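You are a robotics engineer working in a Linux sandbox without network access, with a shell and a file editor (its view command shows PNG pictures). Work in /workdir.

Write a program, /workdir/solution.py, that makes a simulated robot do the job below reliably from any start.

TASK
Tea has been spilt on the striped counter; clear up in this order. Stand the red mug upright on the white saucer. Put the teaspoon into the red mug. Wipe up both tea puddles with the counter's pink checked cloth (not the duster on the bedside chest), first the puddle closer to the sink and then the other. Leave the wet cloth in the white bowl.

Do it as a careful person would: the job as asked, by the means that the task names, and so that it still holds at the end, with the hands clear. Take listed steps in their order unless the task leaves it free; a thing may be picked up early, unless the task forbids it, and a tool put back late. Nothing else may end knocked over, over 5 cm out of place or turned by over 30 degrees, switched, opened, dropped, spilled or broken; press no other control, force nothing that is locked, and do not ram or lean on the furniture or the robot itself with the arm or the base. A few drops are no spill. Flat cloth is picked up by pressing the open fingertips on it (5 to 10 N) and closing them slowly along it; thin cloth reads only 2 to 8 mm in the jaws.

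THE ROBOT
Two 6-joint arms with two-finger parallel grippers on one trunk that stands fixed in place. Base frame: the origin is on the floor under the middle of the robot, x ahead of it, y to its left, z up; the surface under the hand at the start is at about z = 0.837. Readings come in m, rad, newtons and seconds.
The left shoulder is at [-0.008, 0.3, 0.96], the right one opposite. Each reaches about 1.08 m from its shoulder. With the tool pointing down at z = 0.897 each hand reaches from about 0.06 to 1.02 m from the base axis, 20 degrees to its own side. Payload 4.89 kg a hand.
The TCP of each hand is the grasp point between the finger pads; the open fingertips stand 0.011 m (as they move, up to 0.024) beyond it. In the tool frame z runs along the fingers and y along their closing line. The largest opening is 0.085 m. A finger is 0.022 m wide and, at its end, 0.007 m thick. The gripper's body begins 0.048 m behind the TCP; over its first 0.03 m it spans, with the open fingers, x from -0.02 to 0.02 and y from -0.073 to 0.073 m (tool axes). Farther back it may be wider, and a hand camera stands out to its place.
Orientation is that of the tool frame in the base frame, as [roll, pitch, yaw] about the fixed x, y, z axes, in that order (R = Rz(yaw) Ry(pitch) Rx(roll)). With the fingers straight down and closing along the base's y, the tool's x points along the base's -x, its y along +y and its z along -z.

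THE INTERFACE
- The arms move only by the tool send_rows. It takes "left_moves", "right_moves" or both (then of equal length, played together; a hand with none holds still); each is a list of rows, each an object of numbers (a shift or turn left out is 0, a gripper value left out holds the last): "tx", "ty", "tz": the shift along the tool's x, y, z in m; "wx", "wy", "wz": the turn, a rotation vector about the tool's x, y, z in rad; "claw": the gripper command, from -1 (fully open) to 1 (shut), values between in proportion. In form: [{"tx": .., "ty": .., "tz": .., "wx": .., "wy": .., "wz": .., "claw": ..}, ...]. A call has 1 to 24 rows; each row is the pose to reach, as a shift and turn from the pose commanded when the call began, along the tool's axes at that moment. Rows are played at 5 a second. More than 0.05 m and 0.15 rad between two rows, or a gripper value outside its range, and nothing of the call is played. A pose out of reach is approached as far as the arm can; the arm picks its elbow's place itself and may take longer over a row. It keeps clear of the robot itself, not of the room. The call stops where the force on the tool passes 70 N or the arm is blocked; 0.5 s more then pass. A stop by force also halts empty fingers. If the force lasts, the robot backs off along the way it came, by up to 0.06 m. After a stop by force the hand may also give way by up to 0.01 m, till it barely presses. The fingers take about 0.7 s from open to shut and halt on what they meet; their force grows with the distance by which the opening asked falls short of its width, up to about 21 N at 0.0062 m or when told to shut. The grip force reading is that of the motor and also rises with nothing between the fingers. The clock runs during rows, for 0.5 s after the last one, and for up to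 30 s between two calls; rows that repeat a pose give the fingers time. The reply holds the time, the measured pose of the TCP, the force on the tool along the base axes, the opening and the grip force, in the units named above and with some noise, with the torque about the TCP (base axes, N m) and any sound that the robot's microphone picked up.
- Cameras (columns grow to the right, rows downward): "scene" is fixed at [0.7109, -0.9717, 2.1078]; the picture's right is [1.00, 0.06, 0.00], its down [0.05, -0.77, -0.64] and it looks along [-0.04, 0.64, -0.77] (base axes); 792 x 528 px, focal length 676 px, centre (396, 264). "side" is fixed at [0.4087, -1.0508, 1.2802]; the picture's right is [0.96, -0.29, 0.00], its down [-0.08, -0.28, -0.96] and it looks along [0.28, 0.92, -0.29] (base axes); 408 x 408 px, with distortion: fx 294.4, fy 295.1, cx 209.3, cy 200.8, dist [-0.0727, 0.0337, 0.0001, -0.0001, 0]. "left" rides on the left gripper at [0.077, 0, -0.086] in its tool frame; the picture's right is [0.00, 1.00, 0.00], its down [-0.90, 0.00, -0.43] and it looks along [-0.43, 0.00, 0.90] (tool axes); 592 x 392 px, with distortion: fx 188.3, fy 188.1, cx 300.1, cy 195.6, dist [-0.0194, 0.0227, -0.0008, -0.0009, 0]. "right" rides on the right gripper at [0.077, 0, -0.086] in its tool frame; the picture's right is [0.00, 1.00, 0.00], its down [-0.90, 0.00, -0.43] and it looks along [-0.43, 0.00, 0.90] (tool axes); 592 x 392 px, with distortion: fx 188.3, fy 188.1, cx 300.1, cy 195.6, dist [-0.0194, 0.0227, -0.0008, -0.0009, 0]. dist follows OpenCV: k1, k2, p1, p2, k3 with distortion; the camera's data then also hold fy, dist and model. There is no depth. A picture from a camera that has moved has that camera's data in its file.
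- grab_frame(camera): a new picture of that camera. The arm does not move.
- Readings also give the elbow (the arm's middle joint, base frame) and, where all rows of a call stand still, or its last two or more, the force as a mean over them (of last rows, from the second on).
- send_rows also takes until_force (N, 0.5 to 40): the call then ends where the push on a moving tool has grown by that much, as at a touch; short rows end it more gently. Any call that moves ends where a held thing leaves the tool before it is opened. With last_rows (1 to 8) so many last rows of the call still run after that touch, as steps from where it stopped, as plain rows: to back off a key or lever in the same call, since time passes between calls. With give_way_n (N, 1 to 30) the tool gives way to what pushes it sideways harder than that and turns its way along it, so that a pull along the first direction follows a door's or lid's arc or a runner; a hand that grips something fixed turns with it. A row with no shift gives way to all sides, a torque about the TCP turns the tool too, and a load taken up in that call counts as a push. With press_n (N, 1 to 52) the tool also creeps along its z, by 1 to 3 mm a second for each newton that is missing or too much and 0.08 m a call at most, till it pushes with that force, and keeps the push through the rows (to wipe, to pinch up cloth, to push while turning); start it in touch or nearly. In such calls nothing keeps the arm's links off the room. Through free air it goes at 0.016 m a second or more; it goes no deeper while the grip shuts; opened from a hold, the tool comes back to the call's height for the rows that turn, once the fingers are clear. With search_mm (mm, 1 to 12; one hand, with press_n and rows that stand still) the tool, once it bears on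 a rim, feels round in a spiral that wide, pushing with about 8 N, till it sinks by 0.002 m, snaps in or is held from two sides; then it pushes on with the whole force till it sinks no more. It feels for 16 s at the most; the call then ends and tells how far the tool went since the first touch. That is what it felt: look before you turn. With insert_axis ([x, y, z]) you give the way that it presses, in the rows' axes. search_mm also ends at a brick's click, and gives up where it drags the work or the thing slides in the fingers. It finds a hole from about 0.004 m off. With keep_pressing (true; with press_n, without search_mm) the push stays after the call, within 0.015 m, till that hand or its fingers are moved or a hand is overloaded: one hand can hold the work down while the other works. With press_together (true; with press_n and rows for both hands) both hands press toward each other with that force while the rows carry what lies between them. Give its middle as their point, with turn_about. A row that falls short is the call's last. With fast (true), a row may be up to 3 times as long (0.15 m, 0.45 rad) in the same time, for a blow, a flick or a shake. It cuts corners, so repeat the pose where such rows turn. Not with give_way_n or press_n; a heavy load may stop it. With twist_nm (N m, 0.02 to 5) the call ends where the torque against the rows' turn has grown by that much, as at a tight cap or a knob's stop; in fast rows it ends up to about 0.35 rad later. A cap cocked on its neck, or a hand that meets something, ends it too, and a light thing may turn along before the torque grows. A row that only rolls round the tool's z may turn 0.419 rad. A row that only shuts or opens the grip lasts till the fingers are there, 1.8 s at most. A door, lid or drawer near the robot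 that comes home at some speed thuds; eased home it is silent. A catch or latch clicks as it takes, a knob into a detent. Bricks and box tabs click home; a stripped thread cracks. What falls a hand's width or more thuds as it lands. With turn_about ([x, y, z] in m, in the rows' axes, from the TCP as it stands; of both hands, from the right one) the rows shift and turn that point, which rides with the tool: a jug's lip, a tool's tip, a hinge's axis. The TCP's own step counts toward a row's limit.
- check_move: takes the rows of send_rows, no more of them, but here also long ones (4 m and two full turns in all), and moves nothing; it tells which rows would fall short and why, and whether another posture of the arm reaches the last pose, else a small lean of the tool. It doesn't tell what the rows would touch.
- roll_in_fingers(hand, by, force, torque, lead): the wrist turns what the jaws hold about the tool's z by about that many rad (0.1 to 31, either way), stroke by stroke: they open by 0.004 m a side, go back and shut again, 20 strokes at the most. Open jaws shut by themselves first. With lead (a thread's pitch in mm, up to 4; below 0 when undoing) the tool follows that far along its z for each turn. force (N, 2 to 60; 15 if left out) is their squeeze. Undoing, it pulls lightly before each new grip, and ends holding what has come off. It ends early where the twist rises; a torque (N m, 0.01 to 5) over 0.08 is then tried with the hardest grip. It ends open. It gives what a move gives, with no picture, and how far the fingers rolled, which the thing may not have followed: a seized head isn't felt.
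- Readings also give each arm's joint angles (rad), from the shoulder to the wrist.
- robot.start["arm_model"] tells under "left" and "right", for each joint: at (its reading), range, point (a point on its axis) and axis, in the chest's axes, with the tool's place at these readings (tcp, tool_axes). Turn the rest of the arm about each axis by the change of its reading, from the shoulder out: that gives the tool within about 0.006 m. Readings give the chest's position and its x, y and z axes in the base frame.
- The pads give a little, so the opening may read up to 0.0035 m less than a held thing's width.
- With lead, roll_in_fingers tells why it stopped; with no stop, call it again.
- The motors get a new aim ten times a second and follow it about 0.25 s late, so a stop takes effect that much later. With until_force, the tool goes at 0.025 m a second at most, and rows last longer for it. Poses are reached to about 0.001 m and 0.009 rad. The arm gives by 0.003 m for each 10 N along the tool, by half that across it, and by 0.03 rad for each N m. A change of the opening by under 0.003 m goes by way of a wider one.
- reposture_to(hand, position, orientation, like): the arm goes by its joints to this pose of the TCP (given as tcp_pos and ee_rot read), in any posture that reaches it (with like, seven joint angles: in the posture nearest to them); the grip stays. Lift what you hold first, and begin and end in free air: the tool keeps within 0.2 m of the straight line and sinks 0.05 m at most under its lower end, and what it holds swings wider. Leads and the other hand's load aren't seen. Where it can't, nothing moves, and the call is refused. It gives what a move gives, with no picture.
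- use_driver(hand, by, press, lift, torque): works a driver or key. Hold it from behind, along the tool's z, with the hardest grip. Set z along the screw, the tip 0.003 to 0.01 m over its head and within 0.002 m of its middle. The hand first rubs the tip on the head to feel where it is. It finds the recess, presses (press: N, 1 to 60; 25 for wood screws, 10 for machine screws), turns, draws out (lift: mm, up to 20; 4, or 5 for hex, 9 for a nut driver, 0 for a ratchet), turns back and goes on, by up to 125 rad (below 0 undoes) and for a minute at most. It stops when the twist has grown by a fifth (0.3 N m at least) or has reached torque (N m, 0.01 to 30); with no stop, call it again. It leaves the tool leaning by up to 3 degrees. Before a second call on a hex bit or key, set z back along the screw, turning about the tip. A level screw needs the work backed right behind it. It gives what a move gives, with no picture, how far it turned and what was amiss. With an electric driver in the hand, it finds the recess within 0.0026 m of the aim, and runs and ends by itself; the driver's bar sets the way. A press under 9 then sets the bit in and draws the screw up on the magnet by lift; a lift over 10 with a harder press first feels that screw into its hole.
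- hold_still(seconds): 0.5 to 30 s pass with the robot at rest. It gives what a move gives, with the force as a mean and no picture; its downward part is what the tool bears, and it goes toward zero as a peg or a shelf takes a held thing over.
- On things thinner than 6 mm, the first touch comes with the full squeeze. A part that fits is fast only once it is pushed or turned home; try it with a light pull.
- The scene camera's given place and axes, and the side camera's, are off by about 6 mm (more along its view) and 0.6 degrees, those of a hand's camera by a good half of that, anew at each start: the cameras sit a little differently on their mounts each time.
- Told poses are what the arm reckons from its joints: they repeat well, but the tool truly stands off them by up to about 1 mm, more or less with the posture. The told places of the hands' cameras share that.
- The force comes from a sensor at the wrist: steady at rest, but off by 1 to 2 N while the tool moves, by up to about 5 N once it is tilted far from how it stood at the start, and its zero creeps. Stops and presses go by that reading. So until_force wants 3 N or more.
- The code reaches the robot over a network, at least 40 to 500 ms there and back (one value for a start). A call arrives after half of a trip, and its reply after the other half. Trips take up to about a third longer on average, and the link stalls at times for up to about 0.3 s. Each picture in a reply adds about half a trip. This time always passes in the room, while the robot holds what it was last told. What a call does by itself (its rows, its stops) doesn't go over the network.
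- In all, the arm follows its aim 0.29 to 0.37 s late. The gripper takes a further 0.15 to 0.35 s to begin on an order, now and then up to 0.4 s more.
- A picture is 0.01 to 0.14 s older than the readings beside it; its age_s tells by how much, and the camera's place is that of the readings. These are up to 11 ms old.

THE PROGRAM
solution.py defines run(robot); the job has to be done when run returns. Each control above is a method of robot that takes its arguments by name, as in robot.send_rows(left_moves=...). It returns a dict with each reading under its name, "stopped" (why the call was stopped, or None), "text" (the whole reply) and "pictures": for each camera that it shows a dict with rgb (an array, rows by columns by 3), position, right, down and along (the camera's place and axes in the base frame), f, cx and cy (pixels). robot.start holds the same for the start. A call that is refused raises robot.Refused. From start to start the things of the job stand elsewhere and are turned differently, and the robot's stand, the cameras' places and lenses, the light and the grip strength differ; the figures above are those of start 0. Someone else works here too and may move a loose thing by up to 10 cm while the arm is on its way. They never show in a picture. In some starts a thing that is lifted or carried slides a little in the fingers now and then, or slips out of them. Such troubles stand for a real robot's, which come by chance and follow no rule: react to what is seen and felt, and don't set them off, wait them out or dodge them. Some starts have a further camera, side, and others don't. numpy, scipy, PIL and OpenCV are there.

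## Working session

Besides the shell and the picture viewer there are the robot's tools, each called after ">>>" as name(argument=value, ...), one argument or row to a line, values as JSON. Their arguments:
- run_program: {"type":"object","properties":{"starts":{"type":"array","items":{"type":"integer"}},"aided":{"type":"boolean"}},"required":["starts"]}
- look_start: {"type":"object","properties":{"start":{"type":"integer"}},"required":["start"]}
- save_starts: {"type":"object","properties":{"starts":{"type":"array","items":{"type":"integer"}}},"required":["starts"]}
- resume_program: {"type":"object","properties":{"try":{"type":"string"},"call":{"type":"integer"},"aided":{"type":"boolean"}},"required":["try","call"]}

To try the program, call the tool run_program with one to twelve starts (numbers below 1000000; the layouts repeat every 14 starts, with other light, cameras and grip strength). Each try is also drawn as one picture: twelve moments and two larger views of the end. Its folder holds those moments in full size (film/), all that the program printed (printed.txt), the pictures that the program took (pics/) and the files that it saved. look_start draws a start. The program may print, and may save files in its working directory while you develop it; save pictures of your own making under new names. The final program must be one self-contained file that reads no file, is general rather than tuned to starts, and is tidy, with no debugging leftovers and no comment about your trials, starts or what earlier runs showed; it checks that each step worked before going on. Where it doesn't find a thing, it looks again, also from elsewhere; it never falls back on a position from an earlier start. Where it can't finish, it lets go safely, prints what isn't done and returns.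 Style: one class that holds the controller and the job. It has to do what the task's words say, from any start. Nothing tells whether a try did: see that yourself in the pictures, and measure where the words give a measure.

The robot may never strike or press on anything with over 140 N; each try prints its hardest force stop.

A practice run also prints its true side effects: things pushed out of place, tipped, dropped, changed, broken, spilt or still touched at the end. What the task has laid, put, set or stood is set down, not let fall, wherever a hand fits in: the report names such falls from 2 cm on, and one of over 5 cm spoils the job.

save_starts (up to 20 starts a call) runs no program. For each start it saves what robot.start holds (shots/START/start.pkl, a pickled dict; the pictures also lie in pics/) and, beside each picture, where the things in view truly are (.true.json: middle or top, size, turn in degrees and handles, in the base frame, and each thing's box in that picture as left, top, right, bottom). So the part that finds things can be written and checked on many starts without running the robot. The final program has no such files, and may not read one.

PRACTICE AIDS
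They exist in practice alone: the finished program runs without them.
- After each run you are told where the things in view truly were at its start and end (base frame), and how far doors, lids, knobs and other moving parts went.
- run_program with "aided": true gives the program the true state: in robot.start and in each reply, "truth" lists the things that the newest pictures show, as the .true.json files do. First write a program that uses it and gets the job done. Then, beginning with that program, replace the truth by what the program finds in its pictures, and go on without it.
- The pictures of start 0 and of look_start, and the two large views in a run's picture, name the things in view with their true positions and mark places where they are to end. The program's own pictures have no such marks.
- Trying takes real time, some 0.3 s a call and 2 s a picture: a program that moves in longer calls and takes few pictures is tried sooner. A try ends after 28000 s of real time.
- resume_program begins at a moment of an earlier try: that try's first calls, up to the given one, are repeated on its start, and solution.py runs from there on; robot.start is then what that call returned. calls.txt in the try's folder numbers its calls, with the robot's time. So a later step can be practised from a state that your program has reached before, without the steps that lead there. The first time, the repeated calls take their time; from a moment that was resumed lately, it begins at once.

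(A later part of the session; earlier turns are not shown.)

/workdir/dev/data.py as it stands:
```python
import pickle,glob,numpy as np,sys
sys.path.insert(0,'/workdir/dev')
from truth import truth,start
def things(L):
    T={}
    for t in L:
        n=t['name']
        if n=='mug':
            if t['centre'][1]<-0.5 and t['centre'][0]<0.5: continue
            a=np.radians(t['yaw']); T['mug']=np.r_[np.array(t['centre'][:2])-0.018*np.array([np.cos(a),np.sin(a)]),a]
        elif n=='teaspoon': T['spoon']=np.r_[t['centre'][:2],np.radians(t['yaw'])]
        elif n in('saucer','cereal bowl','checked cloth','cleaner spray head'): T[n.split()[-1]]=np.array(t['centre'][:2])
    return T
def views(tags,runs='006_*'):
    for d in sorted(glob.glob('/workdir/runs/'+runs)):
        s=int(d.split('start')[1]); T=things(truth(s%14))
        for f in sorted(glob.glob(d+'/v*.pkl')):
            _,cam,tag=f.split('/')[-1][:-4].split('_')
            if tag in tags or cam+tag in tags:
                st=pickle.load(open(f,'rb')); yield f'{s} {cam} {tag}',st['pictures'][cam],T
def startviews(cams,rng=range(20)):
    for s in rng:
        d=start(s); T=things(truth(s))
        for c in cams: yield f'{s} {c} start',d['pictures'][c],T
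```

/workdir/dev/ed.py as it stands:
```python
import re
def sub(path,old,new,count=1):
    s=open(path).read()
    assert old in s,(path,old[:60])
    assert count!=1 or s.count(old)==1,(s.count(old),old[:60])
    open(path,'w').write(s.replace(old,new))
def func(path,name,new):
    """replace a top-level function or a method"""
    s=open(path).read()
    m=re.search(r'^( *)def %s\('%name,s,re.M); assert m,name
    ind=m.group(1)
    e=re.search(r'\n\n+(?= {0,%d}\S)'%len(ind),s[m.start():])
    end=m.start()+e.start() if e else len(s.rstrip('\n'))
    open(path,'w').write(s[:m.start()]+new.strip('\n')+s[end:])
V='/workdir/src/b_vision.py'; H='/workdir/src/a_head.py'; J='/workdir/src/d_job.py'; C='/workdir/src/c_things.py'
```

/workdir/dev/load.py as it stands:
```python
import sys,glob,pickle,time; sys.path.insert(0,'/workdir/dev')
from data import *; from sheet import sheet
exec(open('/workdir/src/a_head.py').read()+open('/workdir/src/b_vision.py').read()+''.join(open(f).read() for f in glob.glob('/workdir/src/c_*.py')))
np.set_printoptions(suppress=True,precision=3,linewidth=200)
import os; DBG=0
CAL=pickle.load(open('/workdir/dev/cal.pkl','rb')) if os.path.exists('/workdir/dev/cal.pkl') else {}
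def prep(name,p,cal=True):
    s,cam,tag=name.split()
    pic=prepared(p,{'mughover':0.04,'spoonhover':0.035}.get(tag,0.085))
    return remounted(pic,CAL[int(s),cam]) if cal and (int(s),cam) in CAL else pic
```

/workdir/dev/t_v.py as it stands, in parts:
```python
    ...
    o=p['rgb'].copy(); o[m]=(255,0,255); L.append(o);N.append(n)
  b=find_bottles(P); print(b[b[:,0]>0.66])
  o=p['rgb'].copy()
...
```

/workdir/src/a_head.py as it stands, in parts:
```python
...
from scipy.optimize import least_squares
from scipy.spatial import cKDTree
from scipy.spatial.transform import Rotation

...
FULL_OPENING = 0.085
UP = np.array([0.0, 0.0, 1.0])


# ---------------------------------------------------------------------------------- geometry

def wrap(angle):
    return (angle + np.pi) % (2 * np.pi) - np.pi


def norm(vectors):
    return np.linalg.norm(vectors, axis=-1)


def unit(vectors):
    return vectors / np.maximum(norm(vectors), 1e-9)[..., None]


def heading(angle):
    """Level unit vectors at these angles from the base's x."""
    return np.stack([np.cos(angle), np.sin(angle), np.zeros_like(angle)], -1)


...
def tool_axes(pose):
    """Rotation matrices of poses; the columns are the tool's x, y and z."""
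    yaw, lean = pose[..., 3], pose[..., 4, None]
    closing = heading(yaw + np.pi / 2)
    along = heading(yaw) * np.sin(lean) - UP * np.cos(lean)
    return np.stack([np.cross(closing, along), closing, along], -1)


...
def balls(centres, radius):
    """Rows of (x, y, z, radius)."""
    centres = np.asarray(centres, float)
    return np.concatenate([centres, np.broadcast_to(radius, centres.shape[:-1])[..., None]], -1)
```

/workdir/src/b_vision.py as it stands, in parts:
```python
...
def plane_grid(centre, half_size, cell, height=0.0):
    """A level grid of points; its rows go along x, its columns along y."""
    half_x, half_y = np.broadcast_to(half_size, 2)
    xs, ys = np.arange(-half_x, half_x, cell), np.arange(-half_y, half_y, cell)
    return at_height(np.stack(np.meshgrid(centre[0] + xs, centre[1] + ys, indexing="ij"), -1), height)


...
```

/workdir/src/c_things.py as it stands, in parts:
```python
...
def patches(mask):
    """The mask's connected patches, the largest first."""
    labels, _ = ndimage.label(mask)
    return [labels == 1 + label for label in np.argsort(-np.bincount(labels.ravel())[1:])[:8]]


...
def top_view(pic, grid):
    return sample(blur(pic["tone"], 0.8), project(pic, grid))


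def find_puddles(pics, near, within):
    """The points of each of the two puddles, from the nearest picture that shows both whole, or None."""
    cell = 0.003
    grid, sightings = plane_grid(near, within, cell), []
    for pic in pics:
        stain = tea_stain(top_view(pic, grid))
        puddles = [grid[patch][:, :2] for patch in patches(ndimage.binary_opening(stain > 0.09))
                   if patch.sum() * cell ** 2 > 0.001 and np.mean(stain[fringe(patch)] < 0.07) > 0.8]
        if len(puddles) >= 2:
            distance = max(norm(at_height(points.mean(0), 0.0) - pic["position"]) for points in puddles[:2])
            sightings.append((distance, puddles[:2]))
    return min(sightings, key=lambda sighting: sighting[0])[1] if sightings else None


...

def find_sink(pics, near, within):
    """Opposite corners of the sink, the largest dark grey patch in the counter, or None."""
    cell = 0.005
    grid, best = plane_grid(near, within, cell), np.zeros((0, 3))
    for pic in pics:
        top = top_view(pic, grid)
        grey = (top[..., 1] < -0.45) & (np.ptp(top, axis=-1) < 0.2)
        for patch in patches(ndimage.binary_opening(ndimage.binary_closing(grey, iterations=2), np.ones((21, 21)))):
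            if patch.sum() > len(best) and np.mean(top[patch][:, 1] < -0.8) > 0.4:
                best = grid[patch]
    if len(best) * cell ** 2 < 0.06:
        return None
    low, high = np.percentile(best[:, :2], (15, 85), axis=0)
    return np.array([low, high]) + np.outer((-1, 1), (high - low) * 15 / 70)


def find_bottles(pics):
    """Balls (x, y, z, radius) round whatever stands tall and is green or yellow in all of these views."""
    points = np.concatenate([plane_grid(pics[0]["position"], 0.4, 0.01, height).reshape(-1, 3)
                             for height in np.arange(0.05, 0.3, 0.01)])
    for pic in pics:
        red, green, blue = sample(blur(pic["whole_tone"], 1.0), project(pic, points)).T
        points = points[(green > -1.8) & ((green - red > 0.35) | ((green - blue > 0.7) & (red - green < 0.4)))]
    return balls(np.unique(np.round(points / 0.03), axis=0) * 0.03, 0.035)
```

View /workdir/dev/a.png

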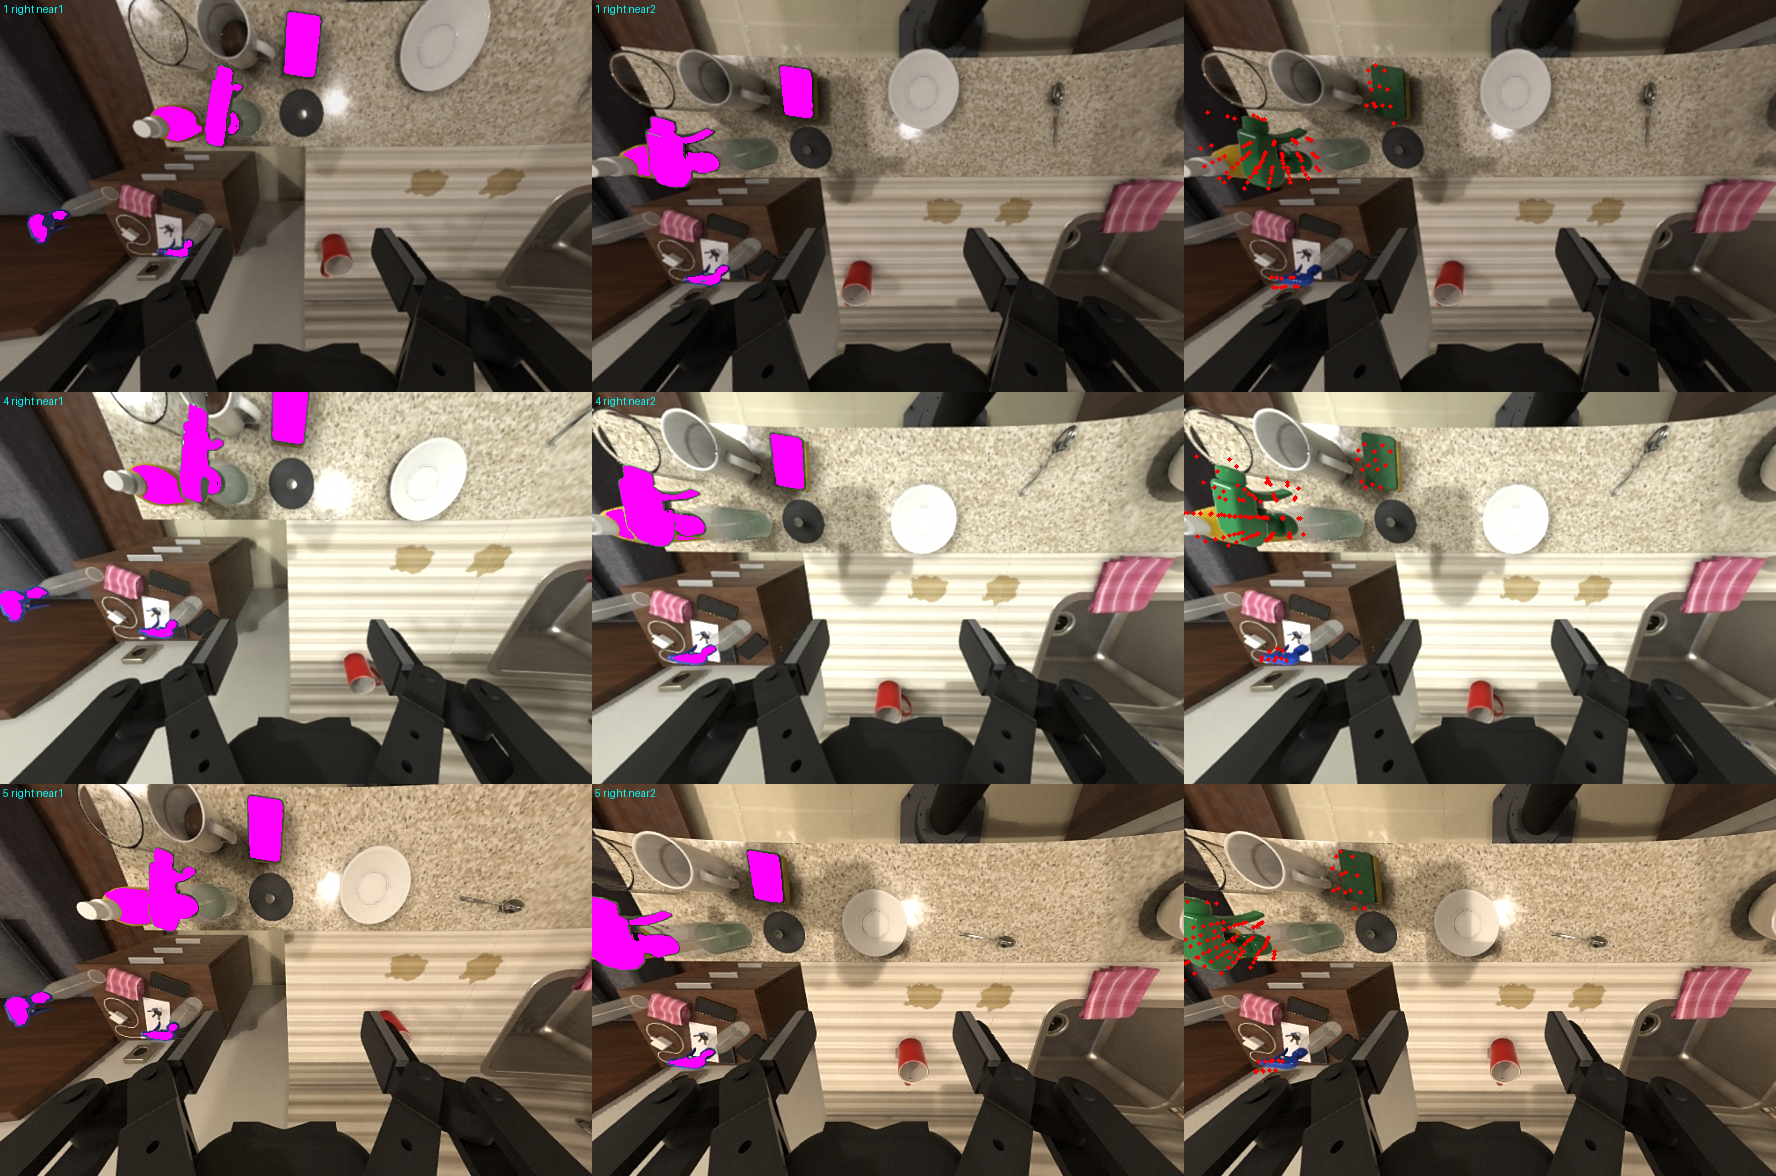

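```bash
cd /workdir/dev; python3 - <<'E'
from ed import *
func(C,'find_sink','''
def find_sink(pics, near, within):
    """Opposite corners of the sink, a large dark grey patch, from the view most nearly above it, or None."""
    cell = 0.005
    grid, sightings = plane_grid(near, within, cell), []
    for pic in pics:
        top = top_view(pic, grid)
        grey = ndimage.binary_closing((top[..., 1] < -0.45) & (np.ptp(top, axis=-1) < 0.2), iterations=2)
        for patch in patches(ndimage.binary_opening(grey, np.ones((21, 21)))):
            if patch.sum() * cell ** 2 > 0.06 and np.mean(top[patch][:, 1] < -0.8) > 0.4:
                corners = np.percentile(grid[patch][:, :2], (0.5, 99.5), axis=0)
                sightings.append((norm(grid[patch].mean(0) - pic["position"]), corners))
    return nearest(sightings)
''')
func(C,'find_bottles','''
def find_bottles(pics):
    """Balls round whatever stands tall and is green, blue or yellow in every view that shows it."""
    points = np.concatenate([plane_grid(pics[0]["position"], 0.45, 0.01, height).reshape(-1, 3)
                             for height in np.arange(0.03, 0.3, 0.01)])
    red, green, blue = np.array([top_view(pic, points) for pic in pics]).T
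    gaudy = (green > -1.8) & ((green - red > 0.3) | ((green - blue > 0.7) & (red - green < 0.4)))
    points = points[(gaudy | np.isnan(green)).all(1) & (gaudy.sum(1) >= 2)]
    return balls(np.unique(np.round(points / 0.025), axis=0) * 0.025, 0.025)
''')
s=open(C).read()
s=s.replace('''    return min(sightings, key=lambda sighting: sighting[0])[1] if sightings else None''','''    return nearest(sightings)''')
s=s.replace('''def find_puddles(''','''def nearest(sightings):
    """Of (distance, what was seen) pairs, what was seen from nearest; None if there are none."""
    return min(sightings, key=lambda sighting: sighting[0])[1] if sightings else None


def find_puddles(''')
open(C,'w').write(s)

s=open(H).read().rstrip('\n')+'''


def poses_at(points, yaw, lean):
    """Poses from TCP places, yaws and leans that broadcast together."""
    return np.stack(np.broadcast_arrays(*np.moveaxis(np.asarray(points, float), -1, 0), yaw, lean), -1)


def raised(poses, by):
    return poses + np.multiply.outer(by, [0, 0, 1, 0, 0])


def from_tool(poses, vector):
    """A vector of the tool frame in the base's axes."""
    return (tool_axes(poses) @ np.asarray(vector, float)[..., None])[..., 0]


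def combinations(*choices):
    """Every combination of the choices, one flat array for each."""
    return [values.ravel() for values in np.meshgrid(*choices, indexing="ij")]


def between(*poses, steps=6):
    """Poses along the straight ways from each of these (candidate, 5) arrays to the next."""
    poses = np.broadcast_arrays(*map(np.atleast_2d, poses))
    return np.concatenate([np.linspace(a, b, steps, axis=1) for a, b in zip(poses, poses[1:])], 1)


def arm_shape(hand, poses):
    """Balls round the hand and wrist, and how near the arm is to a limit (0 easy, 1 at the limit)."""
    inward = -SIDE[hand]
    shoulder = np.array([0.06, 0.42 * SIDE[hand], 0.96])
    axes = tool_axes(poses)
    wrist = poses[..., :3] - 0.242 * axes[..., 2]
    out = (wrist - shoulder)[..., :2]
    swing = np.arctan2(out[..., 1], out[..., 0]) - inward * np.arcsin(np.minimum(0.134 / norm(out), 1))
    hinge = heading(swing + np.pi / 2)
    link = unit(np.cross(axes[..., 2], hinge))
    knuckle = wrist - 0.1 * link
    forearm_end = knuckle - inward * 0.134 * hinge
    roll = np.arctan2(-(link * axes[..., 1]).sum(-1), -(link * axes[..., 0]).sum(-1))
    roll = poses[..., 3] - swing + wrap(roll - poses[..., 3] + swing)
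    limits = [(norm(forearm_end - shoulder) - 0.765) / 0.045, (0.36 - norm(out)) / 0.13, (np.abs(roll) - 2.5) / 0.48,
              (np.abs(swing) - 1.2) / 0.4, (np.abs((hinge * axes[..., 2]).sum(-1)) - 0.7) / 0.2]
    parts = poses[..., None, :3] + HAND_BALLS[:, :3] @ np.swapaxes(axes, -1, -2)
    joints = np.stack([wrist, knuckle, forearm_end], -2)
    return np.concatenate([balls(parts, HAND_BALLS[:, 3]), balls(joints, 0.075)], -2), np.max(limits, 0).clip(0)


def gaps(first, second):
    """The least gap between each set of balls in the first and the balls of the second."""
    distances = cdist(first.reshape(-1, 4)[:, :3], second[:, :3]) - second[:, 3]
    return (distances.min(1).reshape(first.shape[:-1]) - first[..., 3]).min(-1)


'''
s=s.replace("from scipy.spatial import cKDTree\n","from scipy.spatial.distance import cdist\n")
s=s.replace('''UP = np.array([0.0, 0.0, 1.0])
''','''UP = np.array([0.0, 0.0, 1.0])
SIDE = {"left": 1, "right": -1}
OTHER = {"left": "right", "right": "left"}
CAMERA_PLACE = np.array([0.077, 0.0, -0.086])

# Balls (x, y, z, radius; tool frame) round the knuckles, the gripper's body and the camera.
HAND_BALLS = np.array([[0, 0.04, -0.06, 0.03], [0, -0.04, -0.06, 0.03], [0, 0, -0.11, 0.058],
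                       [0, 0, -0.17, 0.05], [0.083, 0, -0.097, 0.025]])

# The part of the counter within reach (centre, half sizes), and each hand's views of it; it rests at the first.
WORKSPACE = (np.array([0.7, 0.05]), np.array([0.45, 0.65]))
OUTLOOKS = {"left": np.array([[0.48, 0.37, 1.23, 0, -0.05], [0.58, 0.33, 1.20, 0, 0.4], [0.68, 0.02, 1.14, 0, 0.1],
                              [0.53, 0.12, 1.08, 0, -0.25], [0.45, -0.02, 1.06, -1.8, -0.1]]),
            "right": np.array([[0.45, -0.62, 1.25, 0, 0], [0.52, -0.32, 1.22, 0, -0.1], [0.64, -0.22, 1.20, 0, 0.45],
                               [0.53, -0.05, 1.08, 0, -0.25], [0.45, 0.08, 1.06, 1.8, -0.1]])}
''')
open(H,'w').write(s)
E
cat > t_ik.py <<'E'
from load import *
for f in sorted(glob.glob('/workdir/runs/006_start[13]/v*.pkl')):
    st=pickle.load(open(f,'rb')); h=f.split('_')[-2]
    R=Rotation.from_euler('xyz',st[h+'_ee_rot']).as_matrix(); q=st[h+'_joint angles']
    g=(q[0]-q[6])*(1 if h=='right' else -1)
    P=np.r_[st[h+'_tcp_pos'],g+wrap(np.arctan2(-R[0,1],R[1,1])-g),np.arctan2(-R[2,0],-R[2,2])]
    b,l=arm_shape(h,P)
    span=norm(b[-1,:3]-[0.06,0.42*SIDE[h],0.96]); e=np.pi-np.arccos((0.425**2+0.392**2-span**2)/(2*.425*.392))
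    print(f[-22:],P,'q',np.array(q),'elbow %.3f span %.3f strain %.2f'%(e,span,l))
E
python3 t_ik.py; python3 - <<'E'
import pickle
st=pickle.load(open('/workdir/runs/006_start1/v05_right_mug.pkl','rb'))
print(st['text']); print([k for k in st])
E
ls /workdir/runs/006_start1/pics | head; cat /workdir/runs/006_start1/pics/*.json | head -c 900; head -5 /workdir/runs/006_start1/calls.txt | cut -c1-200
```

```text
tart1/v00_left_far.pkl [ 0.58   0.36   1.201 -0.004  0.396] q [-0.178 -0.176  0.     1.728  1.941  1.499 -0.168] elbow 1.729 span 0.531 strain 0.00
art1/v01_left_near.pkl [ 0.52   0.36   1.219  0.004 -0.04 ] q [-0.157 -0.07   0.     1.431  1.325  1.581 -0.152] elbow 1.432 span 0.617 strain 0.00
t1/v02_right_near1.pkl [ 0.56  -0.47   1.22   0.001  0.   ] q [-0.372  0.     0.     1.374  1.372  1.569 -0.372] elbow 1.375 span 0.632 strain 0.00
t1/v03_right_near2.pkl [ 0.52  -0.269  1.22  -0.001 -0.098] q [0.035 0.016 0.    1.333 1.253 1.571 0.037] elbow 1.335 span 0.642 strain 0.00
art1/v04_right_far.pkl [ 0.64  -0.22   1.2   -0.003  0.444] q [0.134 0.038 0.    1.555 2.033 1.628 0.124] elbow 1.554 span 0.583 strain 0.00
art1/v05_right_mug.pkl [ 0.803 -0.37   1.06   0.067  0.005] q [-0.115  0.599  0.     0.997  1.6    1.567 -0.18 ] elbow 0.995 span 0.718 strain 0.00
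v06_right_mughover.pkl [ 0.87  -0.327  0.98   0.067 -0.002] q [-0.049  0.829  0.     0.805  1.634  1.578 -0.113] elbow 0.806 span 0.752 strain 0.00
1/v07_right_saucer.pkl [ 0.456 -0.203  1.05   0.005 -0.145] q [ 0.182 -0.047  0.     1.826  1.635  1.539  0.175] elbow 1.823 span 0.501 strain 0.00
v08_right_spoonfar.pkl [ 0.53   0.031  1.079 -0.003 -0.251] q [0.511 0.473 0.    1.107 1.358 1.45  0.501] elbow 1.108 span 0.695 strain 0.00
t1/v09_right_spoon.pkl [ 0.484  0.121  1.     0.315 -0.107] q [0.696 0.522 0.    1.248 1.67  1.532 0.38 ] elbow 1.247 span 0.664 strain 0.00
0_right_spoonhover.pkl [ 0.474  0.118  0.901  0.314 -0.293] q [0.677 0.663 0.    1.262 1.651 1.463 0.347] elbow 1.260 span 0.660 strain 0.00
art1/v11_left_bowl.pkl [ 0.479  0.401  1.05  -0.001 -0.154] q [-0.262 -0.11   0.     1.881  1.621  1.604 -0.26 ] elbow 1.882 span 0.482 strain 0.00
1/v12_left_puddles.pkl [ 0.692 -0.006  1.048 -0.     0.002] q [0.419 0.654 0.    0.935 1.588 1.578 0.419] elbow 0.941 span 0.728 strain 0.00
tart3/v00_left_far.pkl [ 0.58   0.36   1.2   -0.002  0.398] q [-0.176 -0.178  0.     1.731  1.944  1.501 -0.166] elbow 1.732 span 0.530 strain 0.00
art3/v01_left_near.pkl [ 0.519  0.36   1.22   0.001 -0.047] q [-0.157 -0.066  0.     1.426  1.314  1.581 -0.155] elbow 1.426 span 0.618 strain 0.00
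t3/v02_right_near1.pkl [ 0.56  -0.471  1.22  -0.    -0.   ] q [-0.372  0.     0.     1.374  1.372  1.571 -0.372] elbow 1.373 span 0.632 strain 0.00
t3/v03_right_near2.pkl [ 0.52  -0.27   1.221 -0.002 -0.096] q [0.033 0.014 0.    1.335 1.253 1.566 0.033] elbow 1.335 span 0.642 strain 0.00
art3/v04_right_far.pkl [ 0.64  -0.22   1.2    0.004  0.443] q [0.136 0.04  0.    1.555 2.033 1.63  0.119] elbow 1.554 span 0.583 strain 0.00
art3/v05_right_mug.pkl [ 0.978 -0.19   1.061  0.244  0.52 ] q [ 0.082  0.913  0.     0.653  2.079  1.491 -0.14 ] elbow 0.655 span 0.774 strain 0.19
v06_right_mughover.pkl [ 1.037 -0.134  0.98   0.244  0.742] q [ 0.134  1.117  0.     0.597  2.45   1.492 -0.079] elbow 0.595 span 0.781 strain 0.36
3/v07_right_saucer.pkl [ 0.522 -0.128  1.048  0.005 -0.147] q [0.298 0.185 0.    1.581 1.625 1.532 0.29 ] elbow 1.582 span 0.575 strain 0.00
v08_right_spoonfar.pkl [ 0.531  0.029  1.081 -0.006 -0.251] q [0.506 0.469 0.    1.108 1.36  1.445 0.499] elbow 1.106 span 0.695 strain 0.00
t3/v09_right_spoon.pkl [ 0.401  0.146  1.     2.975 -0.1  ] q [ 0.859  0.4    0.     1.468  1.916  1.658 -2.121] elbow 1.474 span 0.605 strain 0.00
0_right_spoonhover.pkl [ 0.411  0.145  0.9    2.991 -0.301] q [ 0.908  0.494  0.     1.665  2.309  1.831 -2.105] elbow 1.667 span 0.550 strain 0.00
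art3/v11_left_bowl.pkl [ 0.552  0.453  1.05   0.002 -0.152] q [-0.319  0.072  0.     1.709  1.635  1.618 -0.312] elbow 1.707 span 0.538 strain 0.00
3/v12_left_puddles.pkl [ 0.741  0.043  1.05  -0.004  0.004] q [0.335 0.703 0.    0.846 1.553 1.576 0.332] elbow 0.849 span 0.745 strain 0.00
taken
['stopped', 'text', 'clock', 'left_tcp_pos', 'left_ee_rot', 'left_force', 'left_torque', 'left_opening', 'left_grip_force', 'left_joint angles', 'left_elbow', 'right_tcp_pos', 'right_ee_rot', 'right_force', 'right_torque', 'right_opening', 'right_grip_force', 'right_joint angles', 'right_elbow', "right joints allow a turn about the tool's z of", 'chest position', 'chest axes', 'truth', 'pictures', 'taken']
000_left.json
000_left.png
000_right.json
000_right.png
000_scene.json
000_scene.png
000_side.json
000_side.png
002_left.json
002_left.png
{"position": [0.4741, 0.2318, 1.2732], "right": [-0.0001, 1.0, -0.001], "down": [0.9025, 0.0005, 0.4308], "along": [0.4308, -0.0008, -0.9025], "f": 188.3, "cx": 300.1, "cy": 195.6, "fy": 188.1, "dist": [-0.0194, 0.0227, -0.0008, -0.0009, 0], "model": "radial", "age_s": 0.079}{"position": [0.4132, -0.2739, 1.2585], "right": [0.0004, 1.0, -0.0013], "down": [0.9025, 0.0002, 0.4307], "along": [0.4307, -0.0013, -0.9025], "f": 188.3, "cx": 300.1, "cy": 195.6, "fy": 188.1, "dist": [-0.0194, 0.0227, -0.0008, -0.0009, 0], "model": "radial", "age_s": 0.068}{"position": [0.6453, -0.6311, 1.9], "right": [0.9987, 0.0515, 0.0], "down": [0.0429, -0.831, -0.5546], "along": [-0.0286, 0.5539, -0.8321], "f": 480.1, "cx": 396.0, "cy": 264.0, "age_s": 0.087}{"position": [-0.0261, -0.7828, 1.4714], "right": [0.738, -0.6748, 0.0], "down": [-0.3212, -0.3513, -0.8794], "along": [0.5934, 0.649, -0.4761], "f": 3251 1.6 s send_rows
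2 1.7 s grab_frame
3 3.4 s send_rows
4 3.5 s grab_frame
5 5.4 s send_rows
```

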